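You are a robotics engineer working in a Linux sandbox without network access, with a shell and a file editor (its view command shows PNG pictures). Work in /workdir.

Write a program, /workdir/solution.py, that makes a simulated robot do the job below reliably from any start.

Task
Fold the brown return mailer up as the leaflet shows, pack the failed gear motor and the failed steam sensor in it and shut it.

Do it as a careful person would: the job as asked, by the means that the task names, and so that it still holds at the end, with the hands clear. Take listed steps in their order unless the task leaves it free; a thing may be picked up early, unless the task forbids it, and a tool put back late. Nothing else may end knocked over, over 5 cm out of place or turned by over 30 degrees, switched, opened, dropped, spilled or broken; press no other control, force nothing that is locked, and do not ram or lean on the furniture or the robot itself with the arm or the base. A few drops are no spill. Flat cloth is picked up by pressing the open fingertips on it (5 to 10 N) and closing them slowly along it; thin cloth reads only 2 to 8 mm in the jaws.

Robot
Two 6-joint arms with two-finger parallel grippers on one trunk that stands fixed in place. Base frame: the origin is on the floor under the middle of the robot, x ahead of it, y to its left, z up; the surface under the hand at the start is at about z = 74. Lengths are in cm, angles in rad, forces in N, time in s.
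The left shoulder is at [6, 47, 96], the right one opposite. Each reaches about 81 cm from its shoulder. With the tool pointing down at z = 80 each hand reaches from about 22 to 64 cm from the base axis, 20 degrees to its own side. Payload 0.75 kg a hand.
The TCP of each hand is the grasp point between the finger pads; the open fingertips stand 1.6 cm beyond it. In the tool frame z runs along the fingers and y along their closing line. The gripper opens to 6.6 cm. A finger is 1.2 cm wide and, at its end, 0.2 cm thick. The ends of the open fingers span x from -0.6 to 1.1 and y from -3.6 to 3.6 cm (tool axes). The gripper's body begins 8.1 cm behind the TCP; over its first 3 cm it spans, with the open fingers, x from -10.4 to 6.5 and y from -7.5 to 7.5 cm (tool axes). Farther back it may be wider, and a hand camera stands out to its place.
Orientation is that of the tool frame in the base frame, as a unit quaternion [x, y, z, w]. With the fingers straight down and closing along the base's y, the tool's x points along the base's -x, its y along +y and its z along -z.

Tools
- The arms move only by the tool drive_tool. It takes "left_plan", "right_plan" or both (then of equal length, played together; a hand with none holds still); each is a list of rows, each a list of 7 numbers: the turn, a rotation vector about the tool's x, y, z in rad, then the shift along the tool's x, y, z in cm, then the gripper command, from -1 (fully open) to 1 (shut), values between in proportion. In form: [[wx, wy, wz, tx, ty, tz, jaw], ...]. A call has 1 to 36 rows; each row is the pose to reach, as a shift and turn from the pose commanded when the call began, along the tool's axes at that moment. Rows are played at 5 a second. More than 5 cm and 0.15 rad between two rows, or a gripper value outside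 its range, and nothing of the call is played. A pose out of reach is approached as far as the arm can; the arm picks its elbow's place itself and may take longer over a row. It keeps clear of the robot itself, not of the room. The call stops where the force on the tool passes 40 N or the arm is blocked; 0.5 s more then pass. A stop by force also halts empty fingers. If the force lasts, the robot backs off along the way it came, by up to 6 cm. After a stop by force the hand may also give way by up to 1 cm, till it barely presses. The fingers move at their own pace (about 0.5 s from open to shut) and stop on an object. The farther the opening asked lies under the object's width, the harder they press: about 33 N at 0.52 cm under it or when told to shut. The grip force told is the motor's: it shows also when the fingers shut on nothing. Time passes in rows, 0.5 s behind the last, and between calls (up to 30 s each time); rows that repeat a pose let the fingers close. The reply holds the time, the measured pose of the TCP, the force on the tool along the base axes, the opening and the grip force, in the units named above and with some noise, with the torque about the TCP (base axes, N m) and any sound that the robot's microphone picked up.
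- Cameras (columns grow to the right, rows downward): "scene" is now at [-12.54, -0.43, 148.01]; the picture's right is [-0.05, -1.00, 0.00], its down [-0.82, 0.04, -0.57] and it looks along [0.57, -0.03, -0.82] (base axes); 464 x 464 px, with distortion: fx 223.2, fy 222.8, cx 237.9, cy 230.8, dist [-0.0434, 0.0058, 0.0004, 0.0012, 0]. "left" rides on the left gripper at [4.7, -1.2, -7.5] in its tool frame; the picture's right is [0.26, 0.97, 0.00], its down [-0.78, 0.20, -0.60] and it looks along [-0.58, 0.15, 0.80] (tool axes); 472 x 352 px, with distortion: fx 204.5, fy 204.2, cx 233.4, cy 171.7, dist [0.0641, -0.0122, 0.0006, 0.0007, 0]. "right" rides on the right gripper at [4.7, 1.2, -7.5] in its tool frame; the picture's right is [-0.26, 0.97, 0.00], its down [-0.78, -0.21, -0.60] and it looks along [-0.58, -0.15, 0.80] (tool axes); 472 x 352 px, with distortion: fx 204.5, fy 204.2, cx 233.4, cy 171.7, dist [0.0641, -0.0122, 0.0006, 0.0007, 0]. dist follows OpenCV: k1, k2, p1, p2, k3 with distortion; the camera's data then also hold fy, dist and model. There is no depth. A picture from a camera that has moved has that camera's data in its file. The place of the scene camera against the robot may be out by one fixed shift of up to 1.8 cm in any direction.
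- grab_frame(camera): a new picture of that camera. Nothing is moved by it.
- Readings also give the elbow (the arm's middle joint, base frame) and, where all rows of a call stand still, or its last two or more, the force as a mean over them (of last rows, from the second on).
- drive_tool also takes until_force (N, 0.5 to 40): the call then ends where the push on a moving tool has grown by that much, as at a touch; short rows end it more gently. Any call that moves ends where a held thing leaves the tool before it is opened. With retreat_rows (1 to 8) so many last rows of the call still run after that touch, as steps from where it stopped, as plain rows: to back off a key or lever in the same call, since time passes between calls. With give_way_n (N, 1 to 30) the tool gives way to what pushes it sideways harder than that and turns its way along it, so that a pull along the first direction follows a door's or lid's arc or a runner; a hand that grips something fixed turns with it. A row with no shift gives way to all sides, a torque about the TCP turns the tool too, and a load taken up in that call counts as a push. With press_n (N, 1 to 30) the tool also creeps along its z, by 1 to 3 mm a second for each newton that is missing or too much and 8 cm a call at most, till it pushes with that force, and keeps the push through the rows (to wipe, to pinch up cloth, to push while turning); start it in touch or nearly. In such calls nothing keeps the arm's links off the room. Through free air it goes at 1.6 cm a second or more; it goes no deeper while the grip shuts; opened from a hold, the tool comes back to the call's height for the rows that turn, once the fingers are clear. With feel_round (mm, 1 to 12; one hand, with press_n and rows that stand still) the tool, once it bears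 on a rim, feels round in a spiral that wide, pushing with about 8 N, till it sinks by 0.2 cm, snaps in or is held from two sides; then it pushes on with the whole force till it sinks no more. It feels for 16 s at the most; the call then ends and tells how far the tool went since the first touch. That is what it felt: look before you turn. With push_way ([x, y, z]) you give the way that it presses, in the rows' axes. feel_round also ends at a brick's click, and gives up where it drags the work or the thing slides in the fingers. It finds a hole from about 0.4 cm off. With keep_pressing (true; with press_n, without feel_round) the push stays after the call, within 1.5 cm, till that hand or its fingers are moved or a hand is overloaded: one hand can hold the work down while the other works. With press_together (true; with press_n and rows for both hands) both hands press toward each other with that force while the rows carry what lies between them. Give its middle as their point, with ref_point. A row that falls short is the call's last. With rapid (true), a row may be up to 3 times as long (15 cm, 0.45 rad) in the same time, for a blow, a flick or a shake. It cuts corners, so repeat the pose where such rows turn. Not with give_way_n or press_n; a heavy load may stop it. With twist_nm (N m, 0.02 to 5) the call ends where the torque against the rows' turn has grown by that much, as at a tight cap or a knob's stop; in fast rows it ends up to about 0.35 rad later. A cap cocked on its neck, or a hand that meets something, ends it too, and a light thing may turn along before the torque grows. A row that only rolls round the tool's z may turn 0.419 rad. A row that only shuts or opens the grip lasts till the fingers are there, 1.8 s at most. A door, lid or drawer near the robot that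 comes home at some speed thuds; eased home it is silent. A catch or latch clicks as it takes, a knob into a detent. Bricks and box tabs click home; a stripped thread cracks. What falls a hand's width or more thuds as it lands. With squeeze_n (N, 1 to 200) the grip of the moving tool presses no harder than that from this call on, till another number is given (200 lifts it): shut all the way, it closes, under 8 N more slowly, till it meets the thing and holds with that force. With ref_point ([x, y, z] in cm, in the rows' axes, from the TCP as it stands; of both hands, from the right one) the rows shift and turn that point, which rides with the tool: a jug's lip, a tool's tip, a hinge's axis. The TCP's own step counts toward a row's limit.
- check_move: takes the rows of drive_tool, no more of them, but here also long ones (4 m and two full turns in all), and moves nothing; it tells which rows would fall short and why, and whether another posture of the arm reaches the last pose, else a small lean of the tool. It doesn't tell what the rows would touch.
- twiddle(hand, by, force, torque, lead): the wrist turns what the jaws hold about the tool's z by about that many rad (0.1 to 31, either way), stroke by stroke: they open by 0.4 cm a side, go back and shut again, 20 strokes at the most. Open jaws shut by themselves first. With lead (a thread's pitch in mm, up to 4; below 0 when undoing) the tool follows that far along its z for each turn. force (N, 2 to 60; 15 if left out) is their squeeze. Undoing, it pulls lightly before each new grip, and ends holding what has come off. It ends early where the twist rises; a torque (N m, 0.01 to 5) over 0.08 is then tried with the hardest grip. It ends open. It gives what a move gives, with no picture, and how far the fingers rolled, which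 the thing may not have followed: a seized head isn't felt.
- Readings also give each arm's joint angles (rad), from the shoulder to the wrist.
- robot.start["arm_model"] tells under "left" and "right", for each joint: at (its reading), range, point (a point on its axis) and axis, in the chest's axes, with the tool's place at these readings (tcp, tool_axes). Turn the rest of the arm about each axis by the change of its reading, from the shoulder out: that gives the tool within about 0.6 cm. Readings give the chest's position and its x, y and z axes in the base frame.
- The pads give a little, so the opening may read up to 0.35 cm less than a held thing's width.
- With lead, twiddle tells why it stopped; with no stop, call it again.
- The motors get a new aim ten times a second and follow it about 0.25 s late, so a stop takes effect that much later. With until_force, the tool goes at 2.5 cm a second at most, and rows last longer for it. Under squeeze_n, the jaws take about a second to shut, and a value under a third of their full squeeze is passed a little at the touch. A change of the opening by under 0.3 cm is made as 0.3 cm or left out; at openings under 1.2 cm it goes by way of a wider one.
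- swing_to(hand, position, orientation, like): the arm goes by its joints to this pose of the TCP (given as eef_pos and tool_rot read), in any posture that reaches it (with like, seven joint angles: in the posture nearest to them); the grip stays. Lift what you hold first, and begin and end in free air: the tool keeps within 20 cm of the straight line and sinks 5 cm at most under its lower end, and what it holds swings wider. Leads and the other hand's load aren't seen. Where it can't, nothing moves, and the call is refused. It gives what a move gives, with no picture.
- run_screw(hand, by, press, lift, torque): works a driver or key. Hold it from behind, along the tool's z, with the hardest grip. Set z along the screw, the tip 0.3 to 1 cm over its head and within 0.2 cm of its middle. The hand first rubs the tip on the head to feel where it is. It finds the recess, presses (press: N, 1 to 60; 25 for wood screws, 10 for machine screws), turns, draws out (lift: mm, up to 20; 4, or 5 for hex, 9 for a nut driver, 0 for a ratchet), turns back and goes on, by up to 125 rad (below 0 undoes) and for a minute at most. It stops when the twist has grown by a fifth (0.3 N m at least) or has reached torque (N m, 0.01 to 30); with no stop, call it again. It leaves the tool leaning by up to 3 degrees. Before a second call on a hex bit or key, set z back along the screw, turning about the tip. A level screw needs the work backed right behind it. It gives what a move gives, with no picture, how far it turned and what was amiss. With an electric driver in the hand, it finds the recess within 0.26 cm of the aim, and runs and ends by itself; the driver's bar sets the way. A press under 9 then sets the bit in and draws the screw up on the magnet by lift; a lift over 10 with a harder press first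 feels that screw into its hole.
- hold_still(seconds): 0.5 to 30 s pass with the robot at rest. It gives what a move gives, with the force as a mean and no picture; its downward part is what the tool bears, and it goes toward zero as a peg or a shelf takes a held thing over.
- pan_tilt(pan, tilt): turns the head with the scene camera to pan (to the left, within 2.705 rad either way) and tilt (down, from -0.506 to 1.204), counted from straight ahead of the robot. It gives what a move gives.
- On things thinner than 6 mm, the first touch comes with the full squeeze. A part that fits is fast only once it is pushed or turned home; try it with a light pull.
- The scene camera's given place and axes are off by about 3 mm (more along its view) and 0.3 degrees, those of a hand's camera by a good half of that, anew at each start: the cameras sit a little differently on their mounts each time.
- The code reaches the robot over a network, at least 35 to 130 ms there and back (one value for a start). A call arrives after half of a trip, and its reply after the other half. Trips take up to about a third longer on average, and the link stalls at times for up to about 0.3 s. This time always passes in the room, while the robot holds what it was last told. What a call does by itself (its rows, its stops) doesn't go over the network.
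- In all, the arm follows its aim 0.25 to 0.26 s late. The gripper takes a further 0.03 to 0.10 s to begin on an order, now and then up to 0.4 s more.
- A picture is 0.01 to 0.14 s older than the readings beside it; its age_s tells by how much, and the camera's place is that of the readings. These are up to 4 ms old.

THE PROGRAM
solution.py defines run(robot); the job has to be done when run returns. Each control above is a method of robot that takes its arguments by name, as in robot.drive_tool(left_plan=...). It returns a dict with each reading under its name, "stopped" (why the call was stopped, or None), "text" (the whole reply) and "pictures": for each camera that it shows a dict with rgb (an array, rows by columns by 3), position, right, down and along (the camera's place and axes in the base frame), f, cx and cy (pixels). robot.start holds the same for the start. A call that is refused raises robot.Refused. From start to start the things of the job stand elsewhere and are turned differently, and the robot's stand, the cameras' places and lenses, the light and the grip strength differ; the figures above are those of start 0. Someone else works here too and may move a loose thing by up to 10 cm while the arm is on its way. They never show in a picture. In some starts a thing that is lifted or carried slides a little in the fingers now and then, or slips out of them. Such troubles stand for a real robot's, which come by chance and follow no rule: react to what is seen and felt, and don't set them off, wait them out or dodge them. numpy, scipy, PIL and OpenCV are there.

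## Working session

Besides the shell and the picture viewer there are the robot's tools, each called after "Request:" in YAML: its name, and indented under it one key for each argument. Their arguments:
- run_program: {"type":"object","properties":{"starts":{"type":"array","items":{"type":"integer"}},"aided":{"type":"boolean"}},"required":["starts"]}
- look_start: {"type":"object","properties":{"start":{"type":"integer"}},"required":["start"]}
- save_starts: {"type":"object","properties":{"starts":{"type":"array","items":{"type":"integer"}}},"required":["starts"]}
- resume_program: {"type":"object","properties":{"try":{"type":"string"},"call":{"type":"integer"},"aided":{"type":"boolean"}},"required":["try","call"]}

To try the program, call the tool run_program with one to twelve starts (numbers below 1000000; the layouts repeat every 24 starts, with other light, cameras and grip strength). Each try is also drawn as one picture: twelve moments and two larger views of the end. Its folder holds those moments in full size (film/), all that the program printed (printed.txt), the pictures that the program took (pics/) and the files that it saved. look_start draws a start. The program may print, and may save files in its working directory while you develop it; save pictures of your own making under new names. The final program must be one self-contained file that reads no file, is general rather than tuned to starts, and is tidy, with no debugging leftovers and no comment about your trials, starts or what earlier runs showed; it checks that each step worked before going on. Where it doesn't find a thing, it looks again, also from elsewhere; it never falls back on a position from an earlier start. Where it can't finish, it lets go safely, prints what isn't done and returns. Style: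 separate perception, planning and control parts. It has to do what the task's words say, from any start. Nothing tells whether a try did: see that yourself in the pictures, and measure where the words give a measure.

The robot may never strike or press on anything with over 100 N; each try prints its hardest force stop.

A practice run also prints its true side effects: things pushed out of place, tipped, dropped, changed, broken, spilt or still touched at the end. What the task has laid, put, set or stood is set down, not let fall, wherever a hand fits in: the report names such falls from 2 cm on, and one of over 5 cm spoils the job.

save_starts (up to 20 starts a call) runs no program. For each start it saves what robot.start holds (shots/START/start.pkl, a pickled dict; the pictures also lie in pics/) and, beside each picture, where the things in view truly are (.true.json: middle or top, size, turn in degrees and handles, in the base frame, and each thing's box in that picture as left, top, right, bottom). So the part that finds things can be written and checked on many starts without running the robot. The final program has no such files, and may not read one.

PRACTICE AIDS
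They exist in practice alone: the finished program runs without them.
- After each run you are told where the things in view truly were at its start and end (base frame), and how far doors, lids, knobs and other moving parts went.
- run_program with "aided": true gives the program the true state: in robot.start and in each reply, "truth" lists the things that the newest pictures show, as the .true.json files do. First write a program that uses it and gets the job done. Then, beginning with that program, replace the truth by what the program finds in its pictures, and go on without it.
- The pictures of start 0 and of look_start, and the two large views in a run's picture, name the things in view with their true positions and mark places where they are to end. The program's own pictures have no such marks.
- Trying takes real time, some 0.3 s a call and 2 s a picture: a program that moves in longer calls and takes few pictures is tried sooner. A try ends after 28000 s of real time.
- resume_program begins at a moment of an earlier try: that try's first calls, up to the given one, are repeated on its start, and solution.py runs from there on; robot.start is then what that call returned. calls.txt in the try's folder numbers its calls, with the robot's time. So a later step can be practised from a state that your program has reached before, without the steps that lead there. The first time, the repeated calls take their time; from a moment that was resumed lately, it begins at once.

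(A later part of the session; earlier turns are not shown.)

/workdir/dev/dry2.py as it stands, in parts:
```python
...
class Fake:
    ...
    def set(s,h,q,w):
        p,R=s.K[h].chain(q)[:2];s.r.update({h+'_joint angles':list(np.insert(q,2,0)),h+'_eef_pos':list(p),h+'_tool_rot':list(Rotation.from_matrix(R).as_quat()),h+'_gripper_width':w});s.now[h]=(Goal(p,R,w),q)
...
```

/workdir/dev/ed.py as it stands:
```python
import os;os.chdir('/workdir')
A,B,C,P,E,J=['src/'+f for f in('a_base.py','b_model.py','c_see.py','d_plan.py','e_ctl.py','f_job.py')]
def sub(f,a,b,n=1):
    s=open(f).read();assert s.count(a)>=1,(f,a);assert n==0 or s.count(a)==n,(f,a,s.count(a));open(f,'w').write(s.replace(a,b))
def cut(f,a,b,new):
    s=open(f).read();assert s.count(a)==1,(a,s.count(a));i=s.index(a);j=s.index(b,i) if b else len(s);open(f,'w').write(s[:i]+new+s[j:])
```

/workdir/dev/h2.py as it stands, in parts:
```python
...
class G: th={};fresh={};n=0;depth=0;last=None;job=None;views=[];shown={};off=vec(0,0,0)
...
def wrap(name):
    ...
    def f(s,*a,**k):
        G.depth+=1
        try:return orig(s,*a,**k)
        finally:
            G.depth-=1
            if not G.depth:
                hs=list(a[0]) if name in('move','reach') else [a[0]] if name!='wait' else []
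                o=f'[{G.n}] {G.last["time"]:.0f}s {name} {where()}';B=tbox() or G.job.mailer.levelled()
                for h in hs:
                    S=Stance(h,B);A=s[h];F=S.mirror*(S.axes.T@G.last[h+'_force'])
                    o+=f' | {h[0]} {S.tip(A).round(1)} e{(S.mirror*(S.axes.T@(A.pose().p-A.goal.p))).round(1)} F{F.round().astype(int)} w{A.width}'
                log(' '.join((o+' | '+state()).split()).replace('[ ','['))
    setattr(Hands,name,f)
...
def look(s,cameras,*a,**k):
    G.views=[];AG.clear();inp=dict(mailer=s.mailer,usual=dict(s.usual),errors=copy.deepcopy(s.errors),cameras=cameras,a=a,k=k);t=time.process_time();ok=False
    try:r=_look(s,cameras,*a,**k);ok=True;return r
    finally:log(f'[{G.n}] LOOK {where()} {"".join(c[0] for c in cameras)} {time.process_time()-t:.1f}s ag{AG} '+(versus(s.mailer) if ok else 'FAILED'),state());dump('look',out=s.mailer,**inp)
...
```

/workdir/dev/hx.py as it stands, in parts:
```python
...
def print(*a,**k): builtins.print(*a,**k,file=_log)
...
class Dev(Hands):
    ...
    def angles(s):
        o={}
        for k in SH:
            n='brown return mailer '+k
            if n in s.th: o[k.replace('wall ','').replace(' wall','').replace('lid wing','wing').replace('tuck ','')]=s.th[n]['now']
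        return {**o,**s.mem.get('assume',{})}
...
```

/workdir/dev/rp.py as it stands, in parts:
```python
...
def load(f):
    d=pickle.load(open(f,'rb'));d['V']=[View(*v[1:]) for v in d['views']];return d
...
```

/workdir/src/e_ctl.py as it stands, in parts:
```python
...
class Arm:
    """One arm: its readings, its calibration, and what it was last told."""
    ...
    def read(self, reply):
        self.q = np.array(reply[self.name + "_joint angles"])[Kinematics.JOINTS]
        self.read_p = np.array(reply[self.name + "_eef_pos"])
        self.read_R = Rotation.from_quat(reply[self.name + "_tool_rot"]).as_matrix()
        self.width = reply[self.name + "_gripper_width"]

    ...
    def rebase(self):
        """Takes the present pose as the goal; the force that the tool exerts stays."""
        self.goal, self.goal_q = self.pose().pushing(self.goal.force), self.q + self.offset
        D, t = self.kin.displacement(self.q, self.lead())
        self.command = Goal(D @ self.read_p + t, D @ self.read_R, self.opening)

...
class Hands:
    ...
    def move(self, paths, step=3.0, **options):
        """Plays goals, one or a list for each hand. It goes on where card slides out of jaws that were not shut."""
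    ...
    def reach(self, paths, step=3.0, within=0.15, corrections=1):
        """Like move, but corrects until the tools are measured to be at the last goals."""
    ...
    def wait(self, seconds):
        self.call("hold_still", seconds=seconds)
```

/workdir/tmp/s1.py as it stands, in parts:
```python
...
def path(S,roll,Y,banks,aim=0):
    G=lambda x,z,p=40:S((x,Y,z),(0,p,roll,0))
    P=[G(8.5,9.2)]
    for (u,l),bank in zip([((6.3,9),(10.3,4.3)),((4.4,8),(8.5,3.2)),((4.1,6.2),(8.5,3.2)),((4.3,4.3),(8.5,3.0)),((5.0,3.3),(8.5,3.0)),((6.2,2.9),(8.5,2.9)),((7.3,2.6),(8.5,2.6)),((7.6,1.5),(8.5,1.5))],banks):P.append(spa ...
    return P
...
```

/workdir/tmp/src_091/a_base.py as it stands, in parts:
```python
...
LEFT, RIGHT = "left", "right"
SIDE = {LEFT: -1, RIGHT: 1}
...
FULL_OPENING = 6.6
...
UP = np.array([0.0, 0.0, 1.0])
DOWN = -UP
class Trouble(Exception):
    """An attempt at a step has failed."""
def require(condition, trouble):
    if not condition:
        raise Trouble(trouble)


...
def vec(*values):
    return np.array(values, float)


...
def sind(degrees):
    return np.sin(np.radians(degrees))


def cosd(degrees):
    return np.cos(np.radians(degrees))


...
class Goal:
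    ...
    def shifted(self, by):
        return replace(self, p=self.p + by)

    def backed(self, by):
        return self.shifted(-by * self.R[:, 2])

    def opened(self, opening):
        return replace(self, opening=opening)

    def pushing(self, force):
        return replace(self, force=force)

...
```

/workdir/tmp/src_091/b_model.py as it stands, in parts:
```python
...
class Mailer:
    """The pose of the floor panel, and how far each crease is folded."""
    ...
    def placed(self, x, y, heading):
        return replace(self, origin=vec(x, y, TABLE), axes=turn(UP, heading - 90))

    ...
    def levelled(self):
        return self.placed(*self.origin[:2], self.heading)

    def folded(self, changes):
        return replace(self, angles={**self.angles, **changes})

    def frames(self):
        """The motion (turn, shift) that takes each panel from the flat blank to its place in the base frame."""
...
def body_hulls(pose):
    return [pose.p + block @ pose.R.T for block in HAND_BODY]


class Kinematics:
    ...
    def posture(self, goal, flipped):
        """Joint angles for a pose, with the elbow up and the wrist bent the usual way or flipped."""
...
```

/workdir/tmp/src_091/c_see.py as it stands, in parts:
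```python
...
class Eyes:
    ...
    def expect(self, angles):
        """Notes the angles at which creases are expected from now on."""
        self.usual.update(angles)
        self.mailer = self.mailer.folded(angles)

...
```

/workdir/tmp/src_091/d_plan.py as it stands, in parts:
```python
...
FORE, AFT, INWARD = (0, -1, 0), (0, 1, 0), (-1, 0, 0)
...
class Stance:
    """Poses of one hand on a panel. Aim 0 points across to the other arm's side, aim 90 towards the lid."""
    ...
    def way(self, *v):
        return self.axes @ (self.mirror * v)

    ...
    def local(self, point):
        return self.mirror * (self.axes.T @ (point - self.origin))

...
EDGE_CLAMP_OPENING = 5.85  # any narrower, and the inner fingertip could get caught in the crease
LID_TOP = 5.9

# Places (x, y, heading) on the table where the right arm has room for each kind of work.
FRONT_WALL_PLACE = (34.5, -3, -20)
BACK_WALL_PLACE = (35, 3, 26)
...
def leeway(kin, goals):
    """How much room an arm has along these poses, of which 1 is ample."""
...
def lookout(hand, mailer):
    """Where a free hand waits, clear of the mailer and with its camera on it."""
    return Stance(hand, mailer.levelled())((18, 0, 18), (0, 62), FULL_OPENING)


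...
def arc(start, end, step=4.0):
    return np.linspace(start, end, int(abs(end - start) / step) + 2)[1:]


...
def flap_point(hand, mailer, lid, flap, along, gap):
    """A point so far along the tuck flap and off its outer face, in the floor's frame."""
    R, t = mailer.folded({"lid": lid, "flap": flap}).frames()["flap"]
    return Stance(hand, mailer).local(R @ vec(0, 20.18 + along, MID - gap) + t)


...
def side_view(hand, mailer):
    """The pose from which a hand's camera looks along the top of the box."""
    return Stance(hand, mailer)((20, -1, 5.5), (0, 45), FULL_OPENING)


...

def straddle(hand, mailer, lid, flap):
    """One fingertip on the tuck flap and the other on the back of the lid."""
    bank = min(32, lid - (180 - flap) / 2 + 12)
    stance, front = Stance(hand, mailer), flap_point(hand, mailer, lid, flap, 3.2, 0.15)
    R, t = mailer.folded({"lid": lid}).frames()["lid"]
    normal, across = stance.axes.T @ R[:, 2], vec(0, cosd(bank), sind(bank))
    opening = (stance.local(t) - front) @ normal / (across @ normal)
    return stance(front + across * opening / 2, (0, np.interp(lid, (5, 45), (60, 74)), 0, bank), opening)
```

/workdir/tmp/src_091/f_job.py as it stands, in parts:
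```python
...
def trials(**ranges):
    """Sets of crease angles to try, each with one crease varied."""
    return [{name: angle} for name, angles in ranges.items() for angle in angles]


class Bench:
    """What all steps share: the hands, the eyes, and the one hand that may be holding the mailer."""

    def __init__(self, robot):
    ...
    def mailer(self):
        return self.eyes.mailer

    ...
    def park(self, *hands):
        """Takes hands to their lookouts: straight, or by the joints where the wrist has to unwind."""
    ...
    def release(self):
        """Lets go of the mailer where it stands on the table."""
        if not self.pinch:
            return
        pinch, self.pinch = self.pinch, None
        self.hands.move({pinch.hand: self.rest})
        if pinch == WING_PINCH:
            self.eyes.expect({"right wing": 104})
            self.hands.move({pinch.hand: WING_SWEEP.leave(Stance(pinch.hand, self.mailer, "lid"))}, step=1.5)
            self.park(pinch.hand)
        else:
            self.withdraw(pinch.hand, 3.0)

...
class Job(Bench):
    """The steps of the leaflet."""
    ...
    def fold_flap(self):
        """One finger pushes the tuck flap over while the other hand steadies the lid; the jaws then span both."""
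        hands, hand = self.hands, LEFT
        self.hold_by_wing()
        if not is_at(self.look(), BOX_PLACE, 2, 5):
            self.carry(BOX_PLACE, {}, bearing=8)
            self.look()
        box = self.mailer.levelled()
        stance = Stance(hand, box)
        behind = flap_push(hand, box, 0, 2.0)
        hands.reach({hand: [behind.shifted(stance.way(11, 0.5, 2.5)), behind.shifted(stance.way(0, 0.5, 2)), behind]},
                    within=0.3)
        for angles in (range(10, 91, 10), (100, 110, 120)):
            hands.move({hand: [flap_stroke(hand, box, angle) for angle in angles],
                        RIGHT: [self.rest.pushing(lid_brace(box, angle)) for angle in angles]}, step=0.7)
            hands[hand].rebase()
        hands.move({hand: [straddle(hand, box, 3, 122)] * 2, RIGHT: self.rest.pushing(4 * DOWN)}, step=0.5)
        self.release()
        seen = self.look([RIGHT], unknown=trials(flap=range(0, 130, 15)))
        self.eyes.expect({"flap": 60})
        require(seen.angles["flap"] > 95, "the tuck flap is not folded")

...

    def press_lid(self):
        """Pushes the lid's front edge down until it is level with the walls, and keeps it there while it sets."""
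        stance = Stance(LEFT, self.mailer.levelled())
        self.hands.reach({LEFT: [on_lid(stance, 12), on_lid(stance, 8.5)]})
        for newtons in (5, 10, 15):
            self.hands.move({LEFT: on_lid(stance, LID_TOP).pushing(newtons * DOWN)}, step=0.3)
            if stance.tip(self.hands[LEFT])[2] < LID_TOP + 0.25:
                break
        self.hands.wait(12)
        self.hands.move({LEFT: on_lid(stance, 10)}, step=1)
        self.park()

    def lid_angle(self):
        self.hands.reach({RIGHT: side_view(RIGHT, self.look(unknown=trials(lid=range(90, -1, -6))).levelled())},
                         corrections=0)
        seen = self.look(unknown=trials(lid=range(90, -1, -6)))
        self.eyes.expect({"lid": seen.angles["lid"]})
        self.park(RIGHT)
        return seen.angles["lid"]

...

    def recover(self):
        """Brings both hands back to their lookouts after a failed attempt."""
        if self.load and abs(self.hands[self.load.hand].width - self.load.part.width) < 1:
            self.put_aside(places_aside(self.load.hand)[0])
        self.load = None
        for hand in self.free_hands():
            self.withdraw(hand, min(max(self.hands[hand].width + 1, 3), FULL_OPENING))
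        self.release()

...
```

Request:
resume_program:
  try: "093_start65"
  call: 380
  aided: true

```text
start 65: the program ran to its end; ended at 553 s after 42 calls; force stops 0; side effects: none; picture: runs/096_start65/film.png
truly, at the start (base frame, cm): brown return mailer middle [33.5, 5.2, 74.1], turned -128.0 degrees; failed gear motor middle [42.6, 32.7, 74.9], turned 84.0 degrees; brown return mailer inside top [33.8, 5.0, 74.3], turned -128.0 degrees; failed steam sensor middle [39.1, -26.2, 74.9], turned -169.0 degrees; brown return mailer right outer wall middle [26.6, -3.7, 74.1], turned to -0.0 degrees (shut 90.0, open 0.0); brown return mailer right wall top middle [24.6, -6.2, 74.1], turned to -0.0 degrees (shut 90.0, open 0.0); brown return mailer right back ear middle [33.3, -7.5, 74.1], turned to 0.0 degrees (shut 90.0, open 0.0); brown return mailer right inner wall middle [22.6, -8.7, 74.1], turned to -0.0 degrees (shut 90.0, open 0.0); brown return mailer left inner wall middle [44.3, 19.1, 74.1], turned to -0.0 degrees (shut 90.0, open 0.0); brown return mailer left wall top middle [42.4, 16.6, 74.1], turned to -0.0 degrees (shut 90.0, open 0.0); brown return mailer right front ear middle [21.2, 1.9, 74.1], turned to -0.0 degrees (shut 90.0, open 0.0); brown return mailer left front ear middle [33.6, 17.9, 74.1], turned to -0.0 degrees (shut 90.0, open 0.0); brown return mailer right lid wing middle [39.9, -11.6, 74.1], turned to 0.0 degrees (shut 90.0, open 0.0); brown return mailer left outer wall middle [40.4, 14.1, 74.1], turned to -0.0 degrees (shut 90.0, open 0.0); brown return mailer back wall middle [39.6, 0.4, 74.1], turned to -0.0 degrees (shut 90.0, open 0.0); brown return mailer front wall middle [27.3,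 10.0, 74.1], turned to 0.0 degrees (shut 90.0, open 0.0)
truly, at the end (base frame, cm): brown return mailer middle [37.2, 0.6, 74.1], turned -92.0 degrees; failed gear motor middle [36.7, 2.9, 75.2], turned 52.0 degrees; failed steam sensor middle [36.4, -2.7, 75.2], turned 178.0 degrees; brown return mailer right lid wing middle [36.9, -6.1, 81.6], turned to 103.2 degrees (shut 90.0, open 0.0); brown return mailer right wall top middle [37.0, -7.4, 80.0], turned to 77.9 degrees (shut 90.0, open 0.0); brown return mailer left lid wing middle [37.3, 7.6, 81.5], turned to 95.9 degrees (shut 90.0, open 0.0); brown return mailer left wall top middle [37.5, 8.7, 80.0], turned to 82.1 degrees (shut 90.0, open 0.0); brown return mailer right outer wall middle [37.0, -7.7, 77.1], turned to 89.7 degrees (shut 90.0, open 0.0); brown return mailer right inner wall middle [37.0, -7.0, 77.3], turned to 101.2 degrees (shut 90.0, open 0.0); brown return mailer left outer wall middle [37.5, 9.0, 77.1], turned to 89.6 degrees (shut 90.0, open 0.0); brown return mailer left inner wall middle [37.5, 8.3, 77.2], turned to 97.2 degrees (shut 90.0, open 0.0); brown return mailer tuck flap middle [32.6, 0.8, 85.4], turned to 62.1 degrees (shut 90.0, open 0.0); brown return mailer lid middle [38.5, 0.6, 83.1], turned to 47.0 degrees (shut 90.0, open 0.0); brown return mailer front wall middle [32.4, 0.8, 77.0], turned to 90.6 degrees (shut 90.0, open 0.0); brown return mailer back wall middle [42.1, 0.5, 77.1], turned to 91.2 degrees (shut 90.0, open 0.0); leaflet middle [71.9, 13.5, 87.3], turned -81.0 degrees
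truly, parts that move: brown return mailer right outer wall turns from 90 (shut) to 0 (open) degrees: -0 at the start, -0 to 90.5 on the way, 89.7 at the end; brown return mailer right wall top turns from 90 (shut) to 0 (open) degrees: -0 at the start, -0 to 89.5 on the way, 77.9 at the end; brown return mailer right back ear turns from 90 (shut) to 0 (open) degrees: 0 at the start, -25.2 to 172 on the way, 89.4 at the end; brown return mailer right inner wall turns from 90 (shut) to 0 (open) degrees: -0 at the start, -0 to 112.4 on the way, 101.2 at the end; brown return mailer left inner wall turns from 90 (shut) to 0 (open) degrees: -0 at the start, -0 to 109.4 on the way, 97.2 at the end; brown return mailer left wall top turns from 90 (shut) to 0 (open) degrees: -0 at the start, -0 to 99.4 on the way, 82.1 at the end; brown return mailer right front ear turns from 90 (shut) to 0 (open) degrees: -0 at the start, -17 to 172 on the way, 89.4 at the end; brown return mailer left front ear turns from 90 (shut) to 0 (open) degrees: -0 at the start, -17 to 172 on the way, 89.4 at the end
Could not shut the lid: the tuck flap has not gone in.
Not done from shut the lid
```

```bash
cd /workdir && W=190 dev/lg 096 '.' | sed 's/<[a-z_]*:[0-9]*//; s/ motor.*//' | head -40
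```

```text
--- /workdir/runs/096_start65
[381] 506s wait | box[36.0, 0.7, 74.2] -2 t0 F=90 B=90 lfe=89 lbe=89 lw=97 lo=90 lt=82 li=98 rfe=89 rbe=89 rw=172 ro=90 rt=78 ri=101
=== 15 shut the lid (resume call 381) t=506
[383] LOOK fold_flap:497 l 0.1s ag[0.99] d[-0.06  0.24  0.  ] 0.1 lfe=85/89 lbe=84/89 
[385] 510s reach fold_flap:503 | l [0.2 10.2 19.1] e[-0. 0.1 -0. ] F[-6 7 1] w6.38 |
[386] 514s move fold_flap:506 | l [0.6 4.2 14.2] e[0.4 0.3 -0.9] F[2 0 5] w6.61 | r [5.1 4.5 11.3] e[0.1 0.4 0.1] F[1 0 10] w0.46 | box[36.1, 0.7, 74.2] 0 t0 L=3 T=109
[387] 515s move fold_flap:506 | l [0.2 3.8 13.5] e[0.1 0.1 -0.3] F[-1 -1 5] w4.47 | r [5.2 4.5 11.3] e[0.1 0.5 0.1] F[0 2 13] w0.43 | box[36.2, 0.8, 74.1] -1 t0 T=126
[388] 516s move fold_flap:509 | l [0.1 3.4 14.1] e[0. 0.4 0.8] F[7 -6 1] w2.96 | r [5.2 4.4 11.3] e[0.1 0.4 0.1] F[4 -3 8] w0.43 | T=116
[389] 517s move release:85 | r [5.2 4.4 11.3] e[0.1 0.4 0.1] F[5 -5 5] w0.43 |
[390] 519s move release:88 | r [11.7 2. 13.2] e[0.1 0. 0.1] F[-3 5 -6] w5.83 | T=114 rw=104
[391] 522s reach park:37 | r [17.9 -0.6 17.9] e[0. -0.1 -0.1] F[-1 0 -4] w6.44 |
[393] LOOK fold_flap:511 r 0.1s ag[0.92, 0.99] d[-0.02  0.06  0.04] -0.3 lbe=81/89 
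[394] 523s move shut_lid:552 | l [-0.3 1.3 13.5] e[-0.3 -0. 0.8] F[-3 4 7] w2.78 | L=17 T=116
   grip 9.0 planned 3.1 {'front': 89.5, 'lid': 17.3, 'flap': 115.9, 'right wing': 103.5}
[395] 525s move shut_lid:552 | l [-0.4 -0.9 12. ] e[-0.4 -0.6 0.4] F[-5 3 2] w2.52 | L=37
   grip 8.6 planned 3.1 {'front': 89.5, 'lid': 36.7, 'flap': 115.8, 'right wing': 103.5}
  !! 396 shut_lid:552 ['stopped in row 5 (left hand): the held thing left the tool; the commanded pose is now the measured one']
[398] 530s move shut_lid:552 | l [-0.5 -3.1 9.9] e[-0.6 -0.9 -0.2] F[0 -3 5] w2.44 | box[36.8, 0.7, 74.1] -2 t0 L=58 T=100
   grip 2.0 planned 3.1 {'front': 89.6, 'lid': 58.0, 'flap': 100.1, 'right wing': 103.3}
[399] 531s move shut_lid:552 | l [-0.4 -3. 9.7] e[-0.6 -0.3 0.9] F[3 -4 20] w2.58 | box[36.8, 0.6, 74.1] -2 t0
   grip 9.3 planned 3.23 {'front': 90.9, 'lid': 59.4, 'flap': 100.2, 'right wing': 103.3}
[400] 533s move shut_lid:552 | l [-0.6 -2.9 9.5] e[-0.8 -0.1 1.8] F[10 -8 28] w2.87 | B=87 L=62 T=97
   grip 12.2 planned 3.49 {'front': 90.6, 'lid': 62.4, 'flap': 96.9, 'right wing': 103.3}
[401] 534s move shut_lid:552 | l [-0.2 -4.1 6.7] e[-0.4 -0.8 -0.4] F[-3 -1 5] w3.31 | box[37.1, 0.6, 74.1] -2 t0 L=80 T=80
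   grip 0.3 planned 3.89 {'front': 91.0, 'lid': 79.5, 'flap': 79.8, 'right wing': 103.3}
[402] 535s move shut_lid:552 | l [-0. -4. 6.1] e[-0.2 -0.5 -0.4] F[-2 -1 5] w4.32 | box[37.2, 0.6, 74.1] -2 t0 T=77
   grip 0.3 planned 4.28 {'front': 90.9, 'lid': 80.6, 'flap': 76.6, 'right wing': 103.3}
[403] 536s move shut_lid:552 | l [0.2 -3.8 7.1] e[0. 0.8 0.6] F[6 -3 2] w4.64 | B=91 T=64
[404] 538s move shut_lid:552 | l [0.3 -4.5 7.1] e[0.2 0.9 0.7] F[6 -4 2] w6.61 |
[405] 538s move shut_lid:552 | l [0.3 -4.6 6.6] e[0.1 0.9 0.8] F[0 0 4] w6.61 | L=84
[406] 540s move shut_lid:552 | l [0.6 -4.8 9.9] e[0.4 0.7 0.2] F[0 1 -4] w6.61 | L=58 T=62
[407] 542s reach park:37 | l [18. -1.3 18.1] e[-0.3 -0. 0.1] F[-3 6 -1] w6.61 | r [17.7 -0.8 18.1] e[-0.1 -0. 0.1] F[3 -5 -1] w6.44 | L=47
[410] LOOK lid_angle:542 lr 0.2s ag[0.82, 0.88] d[-0.05  0.18  0.11] -0.2 T=106/62 lfe=84/89 lw=89/96 rbe=80/89 rw=98/103 
[411] 544s reach lid_angle:542 | r [19.9 -0.9 5.9] e[0.1 0.2 0.4] F[-1 1 2] w6.44 |
[414] LOOK lid_angle:544 lr 0.2s ag[0.76, 0.9] d[-0.03  0.37  0.1 ] -0.0 T=105/62 lw=92/96 lo=93/90 rw=99/103 
[415] 546s reach park:37 | r [17.7 -0.2 17.4] e[0.1 -0.1 -0.6] F[0 1 -4] w6.44 |
## Could not shut the lid: the tuck flap has not gone in.
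[416] 547s move withdraw:100 | l [18. -1.4 18.1] e[0. -0. 0.] F[-4 5 -1] w6.61 |
[417] 548s move withdraw:104 | l [22. -1.7 26. ] e[0.2 -0.3 -0.2] F[-1 0 -5] w6.61 |
[418] 550s reach park:37 | l [18.5 0.1 18. ] e[0.2 0.1 -0. ] F[0 0 4] w6.61 |
```

```bash
cd /workdir/src && python -c "
from f_job import *
import pickle
st=pickle.load(open('/workdir/shots/0/start.pkl','rb'))
k={h:Arm(h,st).kin for h in SIDE}
base=Mailer(vec(0,0,0),np.eye(3))
for aim in (-20,-30,-40):
  for pitch in (25,30,35,40,45):
    r=[]
    for pl in ((36,0,0),(38,2.5,5),(38,2.5,-5),(34,2.5,-5),(34,2.5,5),(38,-2,5),(34,-2,-5)):
      m=base.placed(*pl);S=Stance(RIGHT,m)
      g=S((2.5,5.3,4.6),(aim,pitch))
      r.append(leeway(k[RIGHT],[lookout(RIGHT,m),g.shifted(S.way(8,4,4)),g.shifted(S.way(0,1.5,0)),g]))
    print(aim,pitch,np.round(r,2))
m=base.placed(36,0,0);S=Stance(RIGHT,m);g=S((2.5,5.3,4.6),(-30,35))
print(np.degrees(k[RIGHT].posture(g,False)).round(),np.degrees(k[RIGHT].range).round())
for h in body_hulls(g): print(np.array([S.local(p) for p in h]).min(0).round(1),np.array([S.local(p) for p in h]).max(0).round(1))
print(sorted(set(__import__('os').listdir('/workdir/shots'))))
"; cat ../dev/dry2.py | head -70
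```

```text
-20 25 [0.75 0.21 0.68 0.96 0.59 0.48 1.  ]
-20 30 [0.87 0.32 0.78 1.   0.69 0.59 1.  ]
-20 35 [0.96 0.41 0.86 1.   0.79 0.7  1.  ]
-20 40 [1.   0.48 0.93 1.   0.86 0.79 1.  ]
-20 45 [1.   0.53 0.97 1.   0.92 0.86 1.  ]
-30 25 [ 0.42 -6.77  0.33  0.68  0.2   0.04  0.88]
-30 30 [ 0.55 -4.7   0.44  0.79  0.32  0.18  1.  ]
-30 35 [ 0.65 -2.67  0.54  0.89  0.43  0.31  1.  ]
-30 40 [ 0.75 -0.72  0.62  0.97  0.53  0.42  1.  ]
-30 45 [0.83 0.05 0.68 1.   0.61 0.52 1.  ]
-40 25 [ -0.69 -22.73  -3.36   0.33  -6.75  -8.13   0.58]
-40 30 [  0.11 -21.    -0.87   0.45  -4.32  -7.76   0.72]
-40 35 [  0.25 -19.37   0.08   0.57  -1.76  -5.22   0.84]
-40 40 [  0.37 -17.85   0.19   0.66   0.04  -2.46   0.94]
-40 45 [  0.48 -16.44   0.27   0.75   0.17   0.03   1.  ]
[  33.   56.   69.   61.   69. -118.] [[-175.  175.]
 [-104.   70.]
 [   2.  178.]
 [-175.  175.]
 [-105.  126.]
 [-175.  175.]]
[4.  1.7 7.8] [16.  17.5 13.3]
[9.6 8.2 4.2] [14.5 13.4  7.6]
[4.1 5.  9.5] [15.7 14.2 22.4]
[7.9 6.8 9. ] [22.7 18.6 21. ]
['0', '1', '10', '11', '12', '13', '14', '15', '16', '17', '18', '19', '2', '20', '21', '22', '23', '3', '4', '5', '6', '7', '8', '9']
"""dry2.py STARTS [step filter]: kinematic dry run of the real job with ideal perception"""
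import sys;sys.path.insert(0,'/workdir/dev')
from geo2 import *
import a_base,c_see,e_ctl,f_job,pickle,json,glob,os
REC={};LOW={}
def where():
    f=sys._getframe();o=[]
    while f:
        if f.f_code.co_filename.endswith('f_job.py') and f.f_code.co_name not in('work','attempt','run','press','<lambda>'):o.append(f'{f.f_code.co_name}:{f.f_lineno}')
        f=f.f_back
    return '<'.join(o[:2])
class Fake:
    class Refused(Exception):pass
    def __init__(s,n):
        s.n=n;s.start=pickle.load(open(f'/workdir/shots/{n}/start.pkl','rb'))
        s.th={x['name']:x for f in glob.glob(f'/workdir/shots/{n}/pics/*.true.json') for x in json.load(open(f))['things']}
        s.K={h:Kinematics(s.start['arm_model'][h],vec(0,0,96)) for h in SIDE};s.r=dict(s.start,text='');s.step='';s.now={};s.parts={p:vec(*s.th['failed '+p.name]['centre']) for p in PARTS}
        for h in SIDE:s.set(h,np.array(s.r[h+'_joint angles'])[Kinematics.JOINTS],6.6)
        s.start=dict(s.r);s.c={h:s.K[h].chain(s.q(h))[:2] for h in SIDE};s.calls=0;s.pics=0
    def q(s,h):return np.array(s.r[h+'_joint angles'])[Kinematics.JOINTS]
    def set(s,h,q,w):
        p,R=s.K[h].chain(q)[:2];s.r.update({h+'_joint angles':list(np.insert(q,2,0)),h+'_eef_pos':list(p),h+'_tool_rot':list(Rotation.from_matrix(R).as_quat()),h+'_gripper_width':w});s.now[h]=(Goal(p,R,w),q)
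    def rec(s,h,kind,v,lim):
        if v<lim:
            d=REC.setdefault((s.step,s.at,h[0]),{}).setdefault(kind,{});d[s.n]=min(d.get(s.n,99),v)
    def check(s,h,swing=False):
        if FILT and not any(f in s.step for f in FILT):return
        g,q=s.now[h];P=pts(g);K=s.K[h];L=links(K,q);o,qo=s.now[OTHER[h]]
        s.rec(h,'PLAT',np.linalg.norm(np.maximum(P[:,[0,2]]-[17,83],0),axis=1).min(),3)
        s.rec(h,'TABLE',P[NF:,2].min()-74,1.0);s.rec(h,'TIP',P[:NF,2].min()-74,-0.3)
        s.rec(h,'HAND',hh(g,o),2.5)
        Lo=links(s.K[OTHER[h]],qo);s.rec(h,'ARM',min(np.linalg.norm(P[:,None]-Lo,axis=2).min()-4,np.linalg.norm(L[:,None]-Lo,axis=2).min()-8),2)
        s.rec(h,'LINKLOW',L[:,2].min()-78,2);s.rec(h,'FAR',60-max((P[:,0]-0.15*(P[:,2]-74)).max(),(L[:,0]-0.15*(L[:,2]-74)).max()+4),3)
        m=np.degrees(np.minimum(q-K.range[:,0],K.range[:,1]-q));s.rec(h,f'LIM{m.argmin()+1}',m.min(),14)
        if not swing:s.rec(h,'SING',abs(np.degrees(q[4])),18)
        for p,c in s.parts.items():
            s.rec(h,p.name.split()[1].upper(),np.hypot(np.maximum(np.linalg.norm(P[:,:2]-c[:2],axis=1)-2.8,0),np.maximum(P[:,2]-76,0)).min(),1)
        j=s.job;LOW.setdefault(s.step,[]).append(P[P[:,2]<76.4,:2])
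        if CARDS and not(j.pinch and j.pinch.hand==h):
            for d,n in gap(g,s.cp)[:4]:s.rec(h,n,d,0.3 if n[-1]=='f' else 0.8)
    def begin(s):
        s.at=where();s.cp=card_pts(s.job.mailer);s.calls+=1
        for p,c in s.parts.items():
            P=np.vstack(list(s.cp.values()));s.rec('card',p.name.split()[1].upper(),np.linalg.norm(P[P[:,2]<76][:,:2]-c[:2],axis=1).min()-2.8,0.3)
    def drive_tool(s,**k):
        H=[h for h in s.K if h+'_plan' in k];N=len(k[H[0]+'_plan']);c0=dict(s.c);pr={h:np.zeros(7) for h in H};s.begin();assert 1<=N<=36
        for i in range(N):
            for h in H:
                p0,R0=c0[h];r=np.array(k[h+'_plan'][i]);p=p0+R0@r[3:6];R=R0@from_rotvec(r[:3]);q0=s.q(h);q,e=s.K[h].solve(p,R,q0)
                if np.linalg.norm(r[3:6]-pr[h][3:6])>5 or np.linalg.norm(rotvec(from_rotvec(pr[h][:3]).T@from_rotvec(r[:3])))>0.15:print('ROW TOO LONG',h,s.at,i,r-pr[h])
                s.rec(h,'JUMP',30-np.degrees(abs(q-q0).max()),5)
                pr[h]=r;w=(1-r[6])*3.3
                if 'press_n' in k and r[6]>0.99 and s.r[h+'_gripper_width']>5:w=6.1
                s.c[h]=(p,R);s.set(h,q,w)
            for h in H:s.check(h)
        s.r['time']+=0.6+0.2*N
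        return dict(s.r,text='click' if 'seat_tab' in s.at and N>3 else '')
    def swing_to(s,hand,position,orientation,like):
        h=hand;q0=s.q(h);q1=np.array(like)[Kinematics.JOINTS];s.begin()
        if VERB:print('   swing',s.at,h,np.degrees(q0).round(),np.degrees(q1).round())
        for u in np.linspace(0,1,25):s.set(h,q0+(q1-q0)*u,s.r[h+'_gripper_width']);s.check(h,True)
        s.c[h]=s.K[h].chain(q1)[:2];s.r['time']+=3;return dict(s.r)
    def hold_still(s,seconds):s.r['time']+=seconds;return dict(s.r)
    def pan_tilt(s,**k):return dict(s.r)
e_ctl.Arm.FRICTION_LAG=np.zeros(6);e_ctl.Arm.STIFFNESS=np.full(6,1e12)
def patch(R):
    import drypatch;drypatch.patch(R)
if __name__=='__main__':
    starts=range(24) if sys.argv[1]=='all' else [int(a) for a in sys.argv[1].split(',')];FILT=sys.argv[2:];VERB=len(starts)==1 and os.environ.get('V');CARDS=os.environ.get('C','1')=='1'
    if os.environ.get('X'):exec(os.environ['X'],f_job.__dict__)
```

```bash
cd /workdir && cat > tmp/e2.py <<'X'
import sys;sys.path.insert(0,'/workdir/dev')
from ed import *
cut(P,"def straddle(hand, mailer, lid, flap):",None,'''def backstop_path(mailer):
    """The shut right fingers go behind the top of the back wall, where they keep the box from sliding and tipping."""
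    return [Stance(RIGHT, mailer)(tip, (-20, 40)) for tip in ((11.5, 9.4, 8.4), (3.5, 6.9, 4.6), (3.5, 5.35, 4.4))]


def straddle_attitude(lid):
    return 0, np.interp(lid, (5, 45), (60, 74)), 0, min(32, lid - 17)


def straddle(hand, mailer, lid, flap):
    """One fingertip on the tuck flap and the other on the back of the lid."""
    stance, pose, front = Stance(hand, mailer), straddle_attitude(lid), flap_point(hand, mailer, lid, flap, 3.5, 0.15)
    R, t = mailer.folded({"lid": lid}).frames()["lid"]
    normal, across = stance.axes.T @ R[:, 2], vec(0, cosd(pose[3]), sind(pose[3]))
    opening = (stance.local(t) - front) @ normal / (across @ normal)
    return stance(front + across * opening / 2, pose, opening)


def refolding_path(hand, mailer, end):
    """The front fingertip takes the creased flap round. It drags the flap upwards, so that the lid is not pushed down.

    The lid ends at the given angle.
    """
    lid, start, box = mailer.angles["lid"], mailer.angles["flap"], mailer.levelled()

    def pose(share, gap):
        tip = flap_point(hand, box, np.interp(share, (0, 0.3, 1), (lid, lid + 4, end)),
                         start + share * (FLAP_STOP - start), 4.3 - 0.7 * share, gap)
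        return Stance(hand, box)(tip, straddle_attitude(end), FULL_OPENING, FORE)

    return [pose(0, 1.5).shifted(3 * UP), pose(0, 1.5)], [pose(share, 0.5 - 0.6 * share) for share in np.linspace(0, 1, 9)]
''')
sub(P,"LID_TOP = 5.9\n","LID_TOP = 5.9\nFLAP_STOP = 116  # where the tuck flap meets the wings\nLID_TUCKED = 64  # the lid stays further down than this only while its flap is behind the front wall\n")
cut(J,"        hands.move({hand: [straddle(hand, box, 3, 122)] * 2","    def press_lid",'''        hands.move({hand: [straddle(hand, box, 3, 119).pushing(5 * DOWN)] * 2, RIGHT: self.rest.pushing(4 * DOWN)},
                   step=0.5)
        self.release()
        seen = self.look([RIGHT], unknown=trials(flap=range(0, 130, 15)))
        require(seen.angles["flap"] > 95, "the tuck flap is not folded")
        hands.move({hand: straddle(hand, seen.levelled(), 20, 119).pushing(4 * DOWN)}, step=0.5)
        self.back_box()
        self.lower_lid(20)

    def back_box(self):
        *approach, behind = backstop_path(self.mailer.levelled())
        self.hands.reach({RIGHT: approach}, within=0.3)
        self.hands.reach({RIGHT: behind}, step=0.5)

    def refold_flap(self):
        """Folds the tuck flap again after it has sprung back, with the lid part of the way down."""
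        self.back_box()
        seen = self.look([LEFT], unknown=LID_STATES)
        lid = np.clip(seen.angles["lid"] - 8, 10, 40)
        approach, stroke = refolding_path(LEFT, seen, lid)
        self.hands.reach({LEFT: approach})
        self.hands.move({LEFT: stroke}, step=0.5)
        self.hands.reach({LEFT: straddle(LEFT, seen.levelled(), lid, FLAP_STOP)}, step=0.3, corrections=0)
        self.lower_lid(lid)

    def lower_lid(self, start):
        """Keeps the tuck flap lightly squeezed while the lid comes down, until the flap is behind the front wall."""
        hands, hand, box = self.hands, LEFT, self.mailer.levelled()
        stance = Stance(hand, box)
        for lid in arc(start, 66, 12):
            goal = straddle(hand, box, lid, FLAP_STOP).pushing(4 * stance.way(0, sind(lid), -cosd(lid)))
            hands.move({hand: goal.opened(2)}, step=0.5, squeeze_n=5)
            require(hands[hand].width > 2.3, "the tuck flap has slipped out of the fingers")
        hands.move({hand: straddle(hand, box, 72, 110).pushing(4 * DOWN)}, step=0.5)
        _, y, z = stance.tip(hands[hand], AFT)
        hands[hand].rebase()
        for height, bank, opening, step in ((z - 0.4, 10, 5.0, 0.4), (z - 0.6, 5, FULL_OPENING, 0.5),
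                                            (LID_TOP + 0.2, 5, FULL_OPENING, 0.3), (10, 5, FULL_OPENING, 0.7)):
            hands.move({hand: stance((0, y, height), (0, 74, 0, bank), opening, AFT)}, step=step, squeeze_n=200)
        hands.move({RIGHT: backstop_path(box)[1::-1]})
        self.park()

''')
cut(J,"    def lid_angle(self):","    def recover",'''    def measure_lid(self):
        """Looks at the lid from the side; returns its angle and the tuck flap's."""
        self.hands.reach({RIGHT: side_view(RIGHT, self.look(unknown=LID_STATES).levelled())}, corrections=0)
        seen = self.look(unknown=LID_STATES)
        self.eyes.expect({name: seen.angles[name] for name in ("lid", "flap")})
        self.park(RIGHT)
        return seen.angles["lid"], seen.angles["flap"]

    def shut_lid(self):
        lid, flap = (0, 0) if self.pinch else self.measure_lid()
        if lid < LID_TUCKED:
            (self.fold_flap if flap < 45 else self.refold_flap)()
            require(self.measure_lid()[0] > LID_TUCKED, "the tuck flap has not gone in")
        self.press_lid()
        require(self.measure_lid()[0] > 85, "the lid does not stay shut")

''')
sub(J,'''    return [{name: angle} for name, angles in ranges.items() for angle in angles]
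''','''    return [{name: angle} for name, angles in ranges.items() for angle in angles]


LID_STATES = ([{"lid": lid, "flap": 92 if lid > LID_TUCKED else 62} for lid in range(90, -1, -6)]
              + [{"lid": lid, "flap": flap} for lid in (0, 10) for flap in (0, 30)])
''')
sub(J,'''self.eyes.expect({"right wing": 104})''','''self.eyes.expect({"right wing": 102})''')
X
python tmp/e2.py; python - <<'X'
s=open('/workdir/dev/h2.py').read()
s=s.replace("F{F.round().astype(int)} w{A.width}'\n                log","F{F.round().astype(int)} w{A.width}'+(f' g{G.last[h+\"_grip_force\"]:.0f}' if G.last[h+'_grip_force']>1 else '')\n                log")
open('/workdir/dev/h2.py','w').write(s)
X
cat > dev/ll <<'X'
#!/bin/bash
# ll RUN: the lid step, short
W=230 /workdir/dev/lg $1 . | sed -n '/=== 15/,$p' | grep -v "park:\|withdraw:\|release:\|reach measure_lid\|wait" | sed 's/<[a-z_]*:[0-9]*//; s/ motor\[.*//; s/ sensor\[.*//; s/ [lr][fb]e=[0-9\/]*//g; s/ | r .* | / | /' | cut -c1-150
X
chmod +x dev/ll; dev/stub "resume=('093_start65',15),attempts=2"
```

```text
(no output)
```

Request:
resume_program:
  try: "093_start65"
  call: 380
  aided: true

```text
start 65: the program ran to its end; ended at 575 s after 51 calls; force stops 0; side effects: none; picture: runs/097_start65/film.png
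truly, at the start (base frame, cm): brown return mailer middle [33.5, 5.2, 74.1], turned -128.0 degrees; failed gear motor middle [42.6, 32.7, 74.9], turned 84.0 degrees; brown return mailer inside top [33.8, 5.0, 74.3], turned -128.0 degrees; failed steam sensor middle [39.1, -26.2, 74.9], turned -169.0 degrees; brown return mailer right outer wall middle [26.6, -3.7, 74.1], turned to -0.0 degrees (shut 90.0, open 0.0); brown return mailer right wall top middle [24.6, -6.2, 74.1], turned to -0.0 degrees (shut 90.0, open 0.0); brown return mailer right back ear middle [33.3, -7.5, 74.1], turned to 0.0 degrees (shut 90.0, open 0.0); brown return mailer right inner wall middle [22.6, -8.7, 74.1], turned to -0.0 degrees (shut 90.0, open 0.0); brown return mailer left inner wall middle [44.3, 19.1, 74.1], turned to -0.0 degrees (shut 90.0, open 0.0); brown return mailer left wall top middle [42.4, 16.6, 74.1], turned to -0.0 degrees (shut 90.0, open 0.0); brown return mailer right front ear middle [21.2, 1.9, 74.1], turned to -0.0 degrees (shut 90.0, open 0.0); brown return mailer left front ear middle [33.6, 17.9, 74.1], turned to -0.0 degrees (shut 90.0, open 0.0); brown return mailer right lid wing middle [39.9, -11.6, 74.1], turned to 0.0 degrees (shut 90.0, open 0.0); brown return mailer left outer wall middle [40.4, 14.1, 74.1], turned to -0.0 degrees (shut 90.0, open 0.0); brown return mailer back wall middle [39.6, 0.4, 74.1], turned to -0.0 degrees (shut 90.0, open 0.0); brown return mailer front wall middle [27.3, 10.0, 74.1], turned to 0.0 degrees (shut 90.0, open 0.0)
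truly, at the end (base frame, cm): brown return mailer right wall top middle [36.1, -7.2, 80.0], turned to 78.1 degrees (shut 90.0, open 0.0); brown return mailer left wall top middle [36.4, 8.9, 80.0], turned to 81.5 degrees (shut 90.0, open 0.0); brown return mailer right outer wall middle [36.1, -7.5, 77.1], turned to 89.6 degrees (shut 90.0, open 0.0); brown return mailer right inner wall middle [36.1, -6.8, 77.3], turned to 101.0 degrees (shut 90.0, open 0.0); brown return mailer left outer wall middle [36.4, 9.2, 77.1], turned to 89.6 degrees (shut 90.0, open 0.0); brown return mailer left inner wall middle [36.4, 8.5, 77.2], turned to 97.7 degrees (shut 90.0, open 0.0); brown return mailer left lid wing middle [36.5, 7.8, 77.6], turned to 96.3 degrees (shut 90.0, open 0.0); brown return mailer lid middle [36.3, 0.9, 79.7], turned to 91.5 degrees (shut 90.0, open 0.0); brown return mailer front wall middle [31.3, 1.0, 77.0], turned to 89.1 degrees (shut 90.0, open 0.0); brown return mailer back wall middle [41.1, 0.8, 77.1], turned to 91.3 degrees (shut 90.0, open 0.0); leaflet middle [71.9, 13.5, 87.3], turned -81.0 degrees
truly, parts that move: brown return mailer right outer wall turns from 90 (shut) to 0 (open) degrees: -0 at the start, -0 to 89.6 on the way, 89.6 at the end; brown return mailer right wall top turns from 90 (shut) to 0 (open) degrees: -0 at the start, -0 to 78.2 on the way, 78.1 at the end; brown return mailer right back ear turns from 90 (shut) to 0 (open) degrees: 0 at the start, 0 to 89.4 on the way, 89.4 at the end; brown return mailer right inner wall turns from 90 (shut) to 0 (open) degrees: -0 at the start, -0 to 101 on the way, 101 at the end; brown return mailer left inner wall turns from 90 (shut) to 0 (open) degrees: -0 at the start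, -0 to 97.7 on the way, 97.7 at the end; brown return mailer left wall top turns from 90 (shut) to 0 (open) degrees: -0 at the start, -0 to 81.5 on the way, 81.5 at the end; brown return mailer right front ear turns from 90 (shut) to 0 (open) degrees: -0 at the start, -0 to 89.4 on the way, 89.4 at the end; brown return mailer left front ear turns from 90 (shut) to 0 (open) degrees: -0 at the start, -0 to 89.4 on the way, 89.4 at the end
ALL DONE (resume call 430) t=575
```

```bash
cd /workdir && dev/ll 097
```

```text
=== 15 shut the lid (resume call 381) t=506
[383] LOOK fold_flap:501 l 0.1s ag[0.99] d[-0.06  0.04  0.  ] 0.0 
[385] 510s reach fold_flap:507 | l [-0. 10.1 19.1] e[-0.1 -0. -0. ] F[0 0 0] w6.38 |
[386] 514s move fold_flap:510 | l [0.3 4.3 14.2] e[0.4 0.4 -1. ] F[1 0 6] w6.61 | box[36.1, 0.7, 74.2] 0 t0 L=4 T=111
[387] 516s move fold_flap:510 | l [0. 3.7 13.4] e[0.1 0. -0.4] F[-1 0 5] w4.44 | box[36.2, 0.8, 74.1] -1 t0 T=126
[388] 517s move fold_flap:513 | l [0. 3.1 13.3] e[0.1 0.3 0. ] F[5 -4 2] w3.51 g4 | T=123
[393] LOOK fold_flap:516 r 0.1s ag[0.92, 0.98] d[0.   0.06 0.02] -0.5 rw=102/136 
[394] 524s move fold_flap:518 | l [-0.1 0.7 12.4] e[-0.2 0.1 0.1] F[-7 7 2] w3.48 g3 | box[36.2, 0.8, 74.2] -1 t1 L=21
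[395] 526s reach back_box:524 | r [3.4 6.8 4.5] e[-0.1 -0.1 -0.1] F[6 -7 3] w0.0 g24 |
[397] 528s reach back_box:525 | r [3.5 5.3 4.4] e[0. 0. -0.] F[-6 8 -5] w0.0 g24 |
[398] 530s move lower_lid:544 | l [-0.1 -0.4 11.7] e[-0.1 0.3 0.3] F[-9 6 0] w3.25 g6 | box[36.2, 0.8, 74.2] -1 t0 L=31
[399] 532s move lower_lid:544 | l [-0.1 -1.1 11. ] e[-0.1 0.6 0.8] F[0 -1 4] w3.19 g3 | box[36.3, 0.9, 74.1] -1 t0 L=38
[400] 533s move lower_lid:544 | l [-0.2 -2. 9.4] e[-0.2 0.3 0.7] F[0 -1 8] w3.19 g4 | L=52
[401] 534s move lower_lid:544 | l [-0.3 -2.2 8.2] e[-0.4 0.1 1. ] F[0 -4 8] w3.22 g4 | box[36.3, 0.8, 74.2] -1 t0 L=64
[402] 536s move lower_lid:546 | l [-0.4 -2.6 6.7] e[-0.4 -0.2 0.4] F[-3 1 4] w4.52 g3 | box[36.3, 0.8, 74.1] -1 t0 L=72 T=106 rw=103
[403] 538s move lower_lid:551 | l [-0.2 -3.1 7.5] e[-0.2 0.1 0.4] F[7 -5 2] w5.1 | box[36.3, 0.9, 74.1] -1 t0 T=102
[404] 539s move lower_lid:551 | l [-0.2 -3.8 7.6] e[-0.2 0.1 0.6] F[7 -4 3] w6.61 |
[405] 540s move lower_lid:551 | l [-0.4 -4. 6.5] e[-0.3 0. 0.7] F[-1 1 5] w6.61 | L=84 T=95
[406] 542s move lower_lid:551 | l [-0.1 -4.2 9.7] e[-0.1 -0.2 -0.1] F[0 0 -4] w6.61 |
[407] 544s move lower_lid:552 | r [11.4 9.4 8.7] e[-0.2 0.2 0.2] F[-6 8 -5] w0.0 g24 |
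[411] LOOK measure_lid:569 lr 0.2s ag[0.69, 0.99] d[-0.09  0.05  0.09] -0.5 T=84/95 lw=92/96 
[415] LOOK measure_lid:570 lr 0.2s ag[0.62, 0.99] d[-0.06  0.05  0.08] -0.3 T=84/95 lw=91/96 
[418] 553s reach press_lid:558 | l [0.4 -3.3 7.9] e[0.3 -0. -0.6] F[-8 6 -2] w0.0 g26 |
[419] 555s move press_lid:560 | l [0.3 -3.4 5.9] e[0.2 -0.2 -0. ] F[9 -4 14] w0.0 g26 | L=92 T=88
[421] 569s move press_lid:564 | l [0.3 -3.5 9.6] e[0.2 -0.2 -0.4] F[-1 1 -5] w0.0 g26 |
[425] LOOK measure_lid:569 lr 0.2s ag[0.99, 0.98] d[-0.1  -0.09  0.12] -0.4 L=84/92 T=83/88 lw=92/96 
[429] LOOK measure_lid:570 lr 0.2s ag[0.96, 0.99] d[-0.04 -0.07  0.08] -0.6 T=84/88 lw=92/96 lt=85/82 li=105/98 
## ALL DONE (resume call 430) t=575
END box[36.3, 0.9, 74.1] -1 t0 F=89 B=91 L=92 T=88 lw=96 lo=90 lt=82 li=98 rw=103 ro=90 rt=78 ri=101
```

```bash
cd /workdir && python - <<'X'
import sys;sys.path.insert(0,'/workdir/dev')
from ed import *
sub(J,'''        hands.move({RIGHT: backstop_path(box)[1::-1]})
''','''        hands.move({RIGHT: backstop_path(box)[1::-1]})
        self.eyes.expect({"lid": 85, "flap": 92})
''')
X
cat > dev/x_lid.py <<'X'
import h2,f_job
from f_job import *
def patch(aborts):
    o=Job.lower_lid;aborts=list(aborts)
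    def lower_lid(self,start):
        if not aborts:return o(self,start)
        a=aborts.pop(0);hands,box=self.hands,self.mailer.levelled();S=Stance(LEFT,box)
        for lid in arc(start,min(max(a,start+1),45),12):
            hands.move({LEFT:straddle(LEFT,box,lid,FLAP_STOP).opened(2).pushing(4*DOWN)},step=0.5,squeeze_n=5)
        if a>45:
            hands.move({LEFT:[hands[LEFT].goal.opened(6.6)]*2},squeeze_n=200)
            hands.move({LEFT:hands[LEFT].goal.backed(3)})
            hands.move({LEFT:S((0,0,6.4),(0,74,0,20),6.6,AFT)},step=0.7);hands.wait(3)
            hands.move({LEFT:S((0,0,12),(0,74,0,20),6.6,AFT)},step=0.7)
        raise Trouble('SABOTAGE')
    Job.lower_lid=lower_lid
X
cat > solution.py <<'X'
import sys; sys.path.insert(0,'/workdir/dev')
import h2,x_lid
x_lid.patch([0,45,84])
def run(robot): h2.run(robot,resume=('093_start65',15),attempts=4)
X
```

```text
(no output)
```

Request:
resume_program:
  try: "093_start65"
  call: 380
  aided: true

```text
start 65: the program ran to its end; ended at 680 s after 136 calls; force stops 0; side effects: none; picture: runs/098_start65/film.png
truly, at the start (base frame, cm): brown return mailer middle [33.5, 5.2, 74.1], turned -128.0 degrees; failed gear motor middle [42.6, 32.7, 74.9], turned 84.0 degrees; brown return mailer inside top [33.8, 5.0, 74.3], turned -128.0 degrees; failed steam sensor middle [39.1, -26.2, 74.9], turned -169.0 degrees; brown return mailer right outer wall middle [26.6, -3.7, 74.1], turned to -0.0 degrees (shut 90.0, open 0.0); brown return mailer right wall top middle [24.6, -6.2, 74.1], turned to -0.0 degrees (shut 90.0, open 0.0); brown return mailer right back ear middle [33.3, -7.5, 74.1], turned to 0.0 degrees (shut 90.0, open 0.0); brown return mailer right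 inner wall middle [22.6, -8.7, 74.1], turned to -0.0 degrees (shut 90.0, open 0.0); brown return mailer left inner wall middle [44.3, 19.1, 74.1], turned to -0.0 degrees (shut 90.0, open 0.0); brown return mailer left wall top middle [42.4, 16.6, 74.1], turned to -0.0 degrees (shut 90.0, open 0.0); brown return mailer right front ear middle [21.2, 1.9, 74.1], turned to -0.0 degrees (shut 90.0, open 0.0); brown return mailer left front ear middle [33.6, 17.9, 74.1], turned to -0.0 degrees (shut 90.0, open 0.0); brown return mailer right lid wing middle [39.9, -11.6, 74.1], turned to 0.0 degrees (shut 90.0, open 0.0); brown return mailer left outer wall middle [40.4, 14.1, 74.1], turned to -0.0 degrees (shut 90.0, open 0.0); brown return mailer back wall middle [39.6, 0.4, 74.1], turned to -0.0 degrees (shut 90.0, open 0.0); brown return mailer front wall middle [27.3, 10.0, 74.1], turned to 0.0 degrees (shut 90.0, open 0.0)
truly, at the end (base frame, cm): brown return mailer right wall top middle [32.1, -5.6, 80.0], turned to 77.9 degrees (shut 90.0, open 0.0); brown return mailer left wall top middle [38.0, 9.3, 80.0], turned to 81.9 degrees (shut 90.0, open 0.0); brown return mailer right outer wall middle [32.0, -5.9, 77.1], turned to 89.6 degrees (shut 90.0, open 0.0); brown return mailer right inner wall middle [32.2, -5.3, 77.3], turned to 101.2 degrees (shut 90.0, open 0.0); brown return mailer left outer wall middle [38.1, 9.6, 77.1], turned to 89.6 degrees (shut 90.0, open 0.0); brown return mailer left inner wall middle [37.8, 9.0, 77.2], turned to 97.3 degrees (shut 90.0, open 0.0); brown return mailer left lid wing middle [37.7, 8.3, 77.6], turned to 96.4 degrees (shut 90.0, open 0.0); brown return mailer lid middle [35.1, 1.8, 79.7], turned to 91.5 degrees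 (shut 90.0, open 0.0); brown return mailer front wall middle [30.4, 3.6, 77.0], turned to 89.1 degrees (shut 90.0, open 0.0); brown return mailer back wall middle [39.5, 0.1, 77.1], turned to 91.3 degrees (shut 90.0, open 0.0); leaflet middle [71.9, 13.5, 87.3], turned -81.0 degrees
truly, parts that move: brown return mailer right outer wall turns from 90 (shut) to 0 (open) degrees: -0 at the start, -0 to 89.7 on the way, 89.6 at the end; brown return mailer right wall top turns from 90 (shut) to 0 (open) degrees: -0 at the start, -0 to 78.2 on the way, 77.9 at the end; brown return mailer right back ear turns from 90 (shut) to 0 (open) degrees: 0 at the start, 0 to 89.4 on the way, 89.4 at the end; brown return mailer right inner wall turns from 90 (shut) to 0 (open) degrees: -0 at the start, -0 to 101.2 on the way, 101.2 at the end; brown return mailer left inner wall turns from 90 (shut) to 0 (open) degrees: -0 at the start, -0 to 97.7 on the way, 97.3 at the end; brown return mailer left wall top turns from 90 (shut) to 0 (open) degrees: -0 at the start, -0 to 81.9 on the way, 81.9 at the end; brown return mailer right front ear turns from 90 (shut) to 0 (open) degrees: -0 at the start, -0 to 89.4 on the way, 89.4 at the end; brown return mailer left front ear turns from 90 (shut) to 0 (open) degrees: -0 at the start, -0 to 89.4 on the way, 89.4 at the end
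Could not shut the lid: SABOTAGE.
Could not shut the lid: SABOTAGE.
Could not shut the lid: SABOTAGE.
ALL DONE (resume call 515) t=680
```

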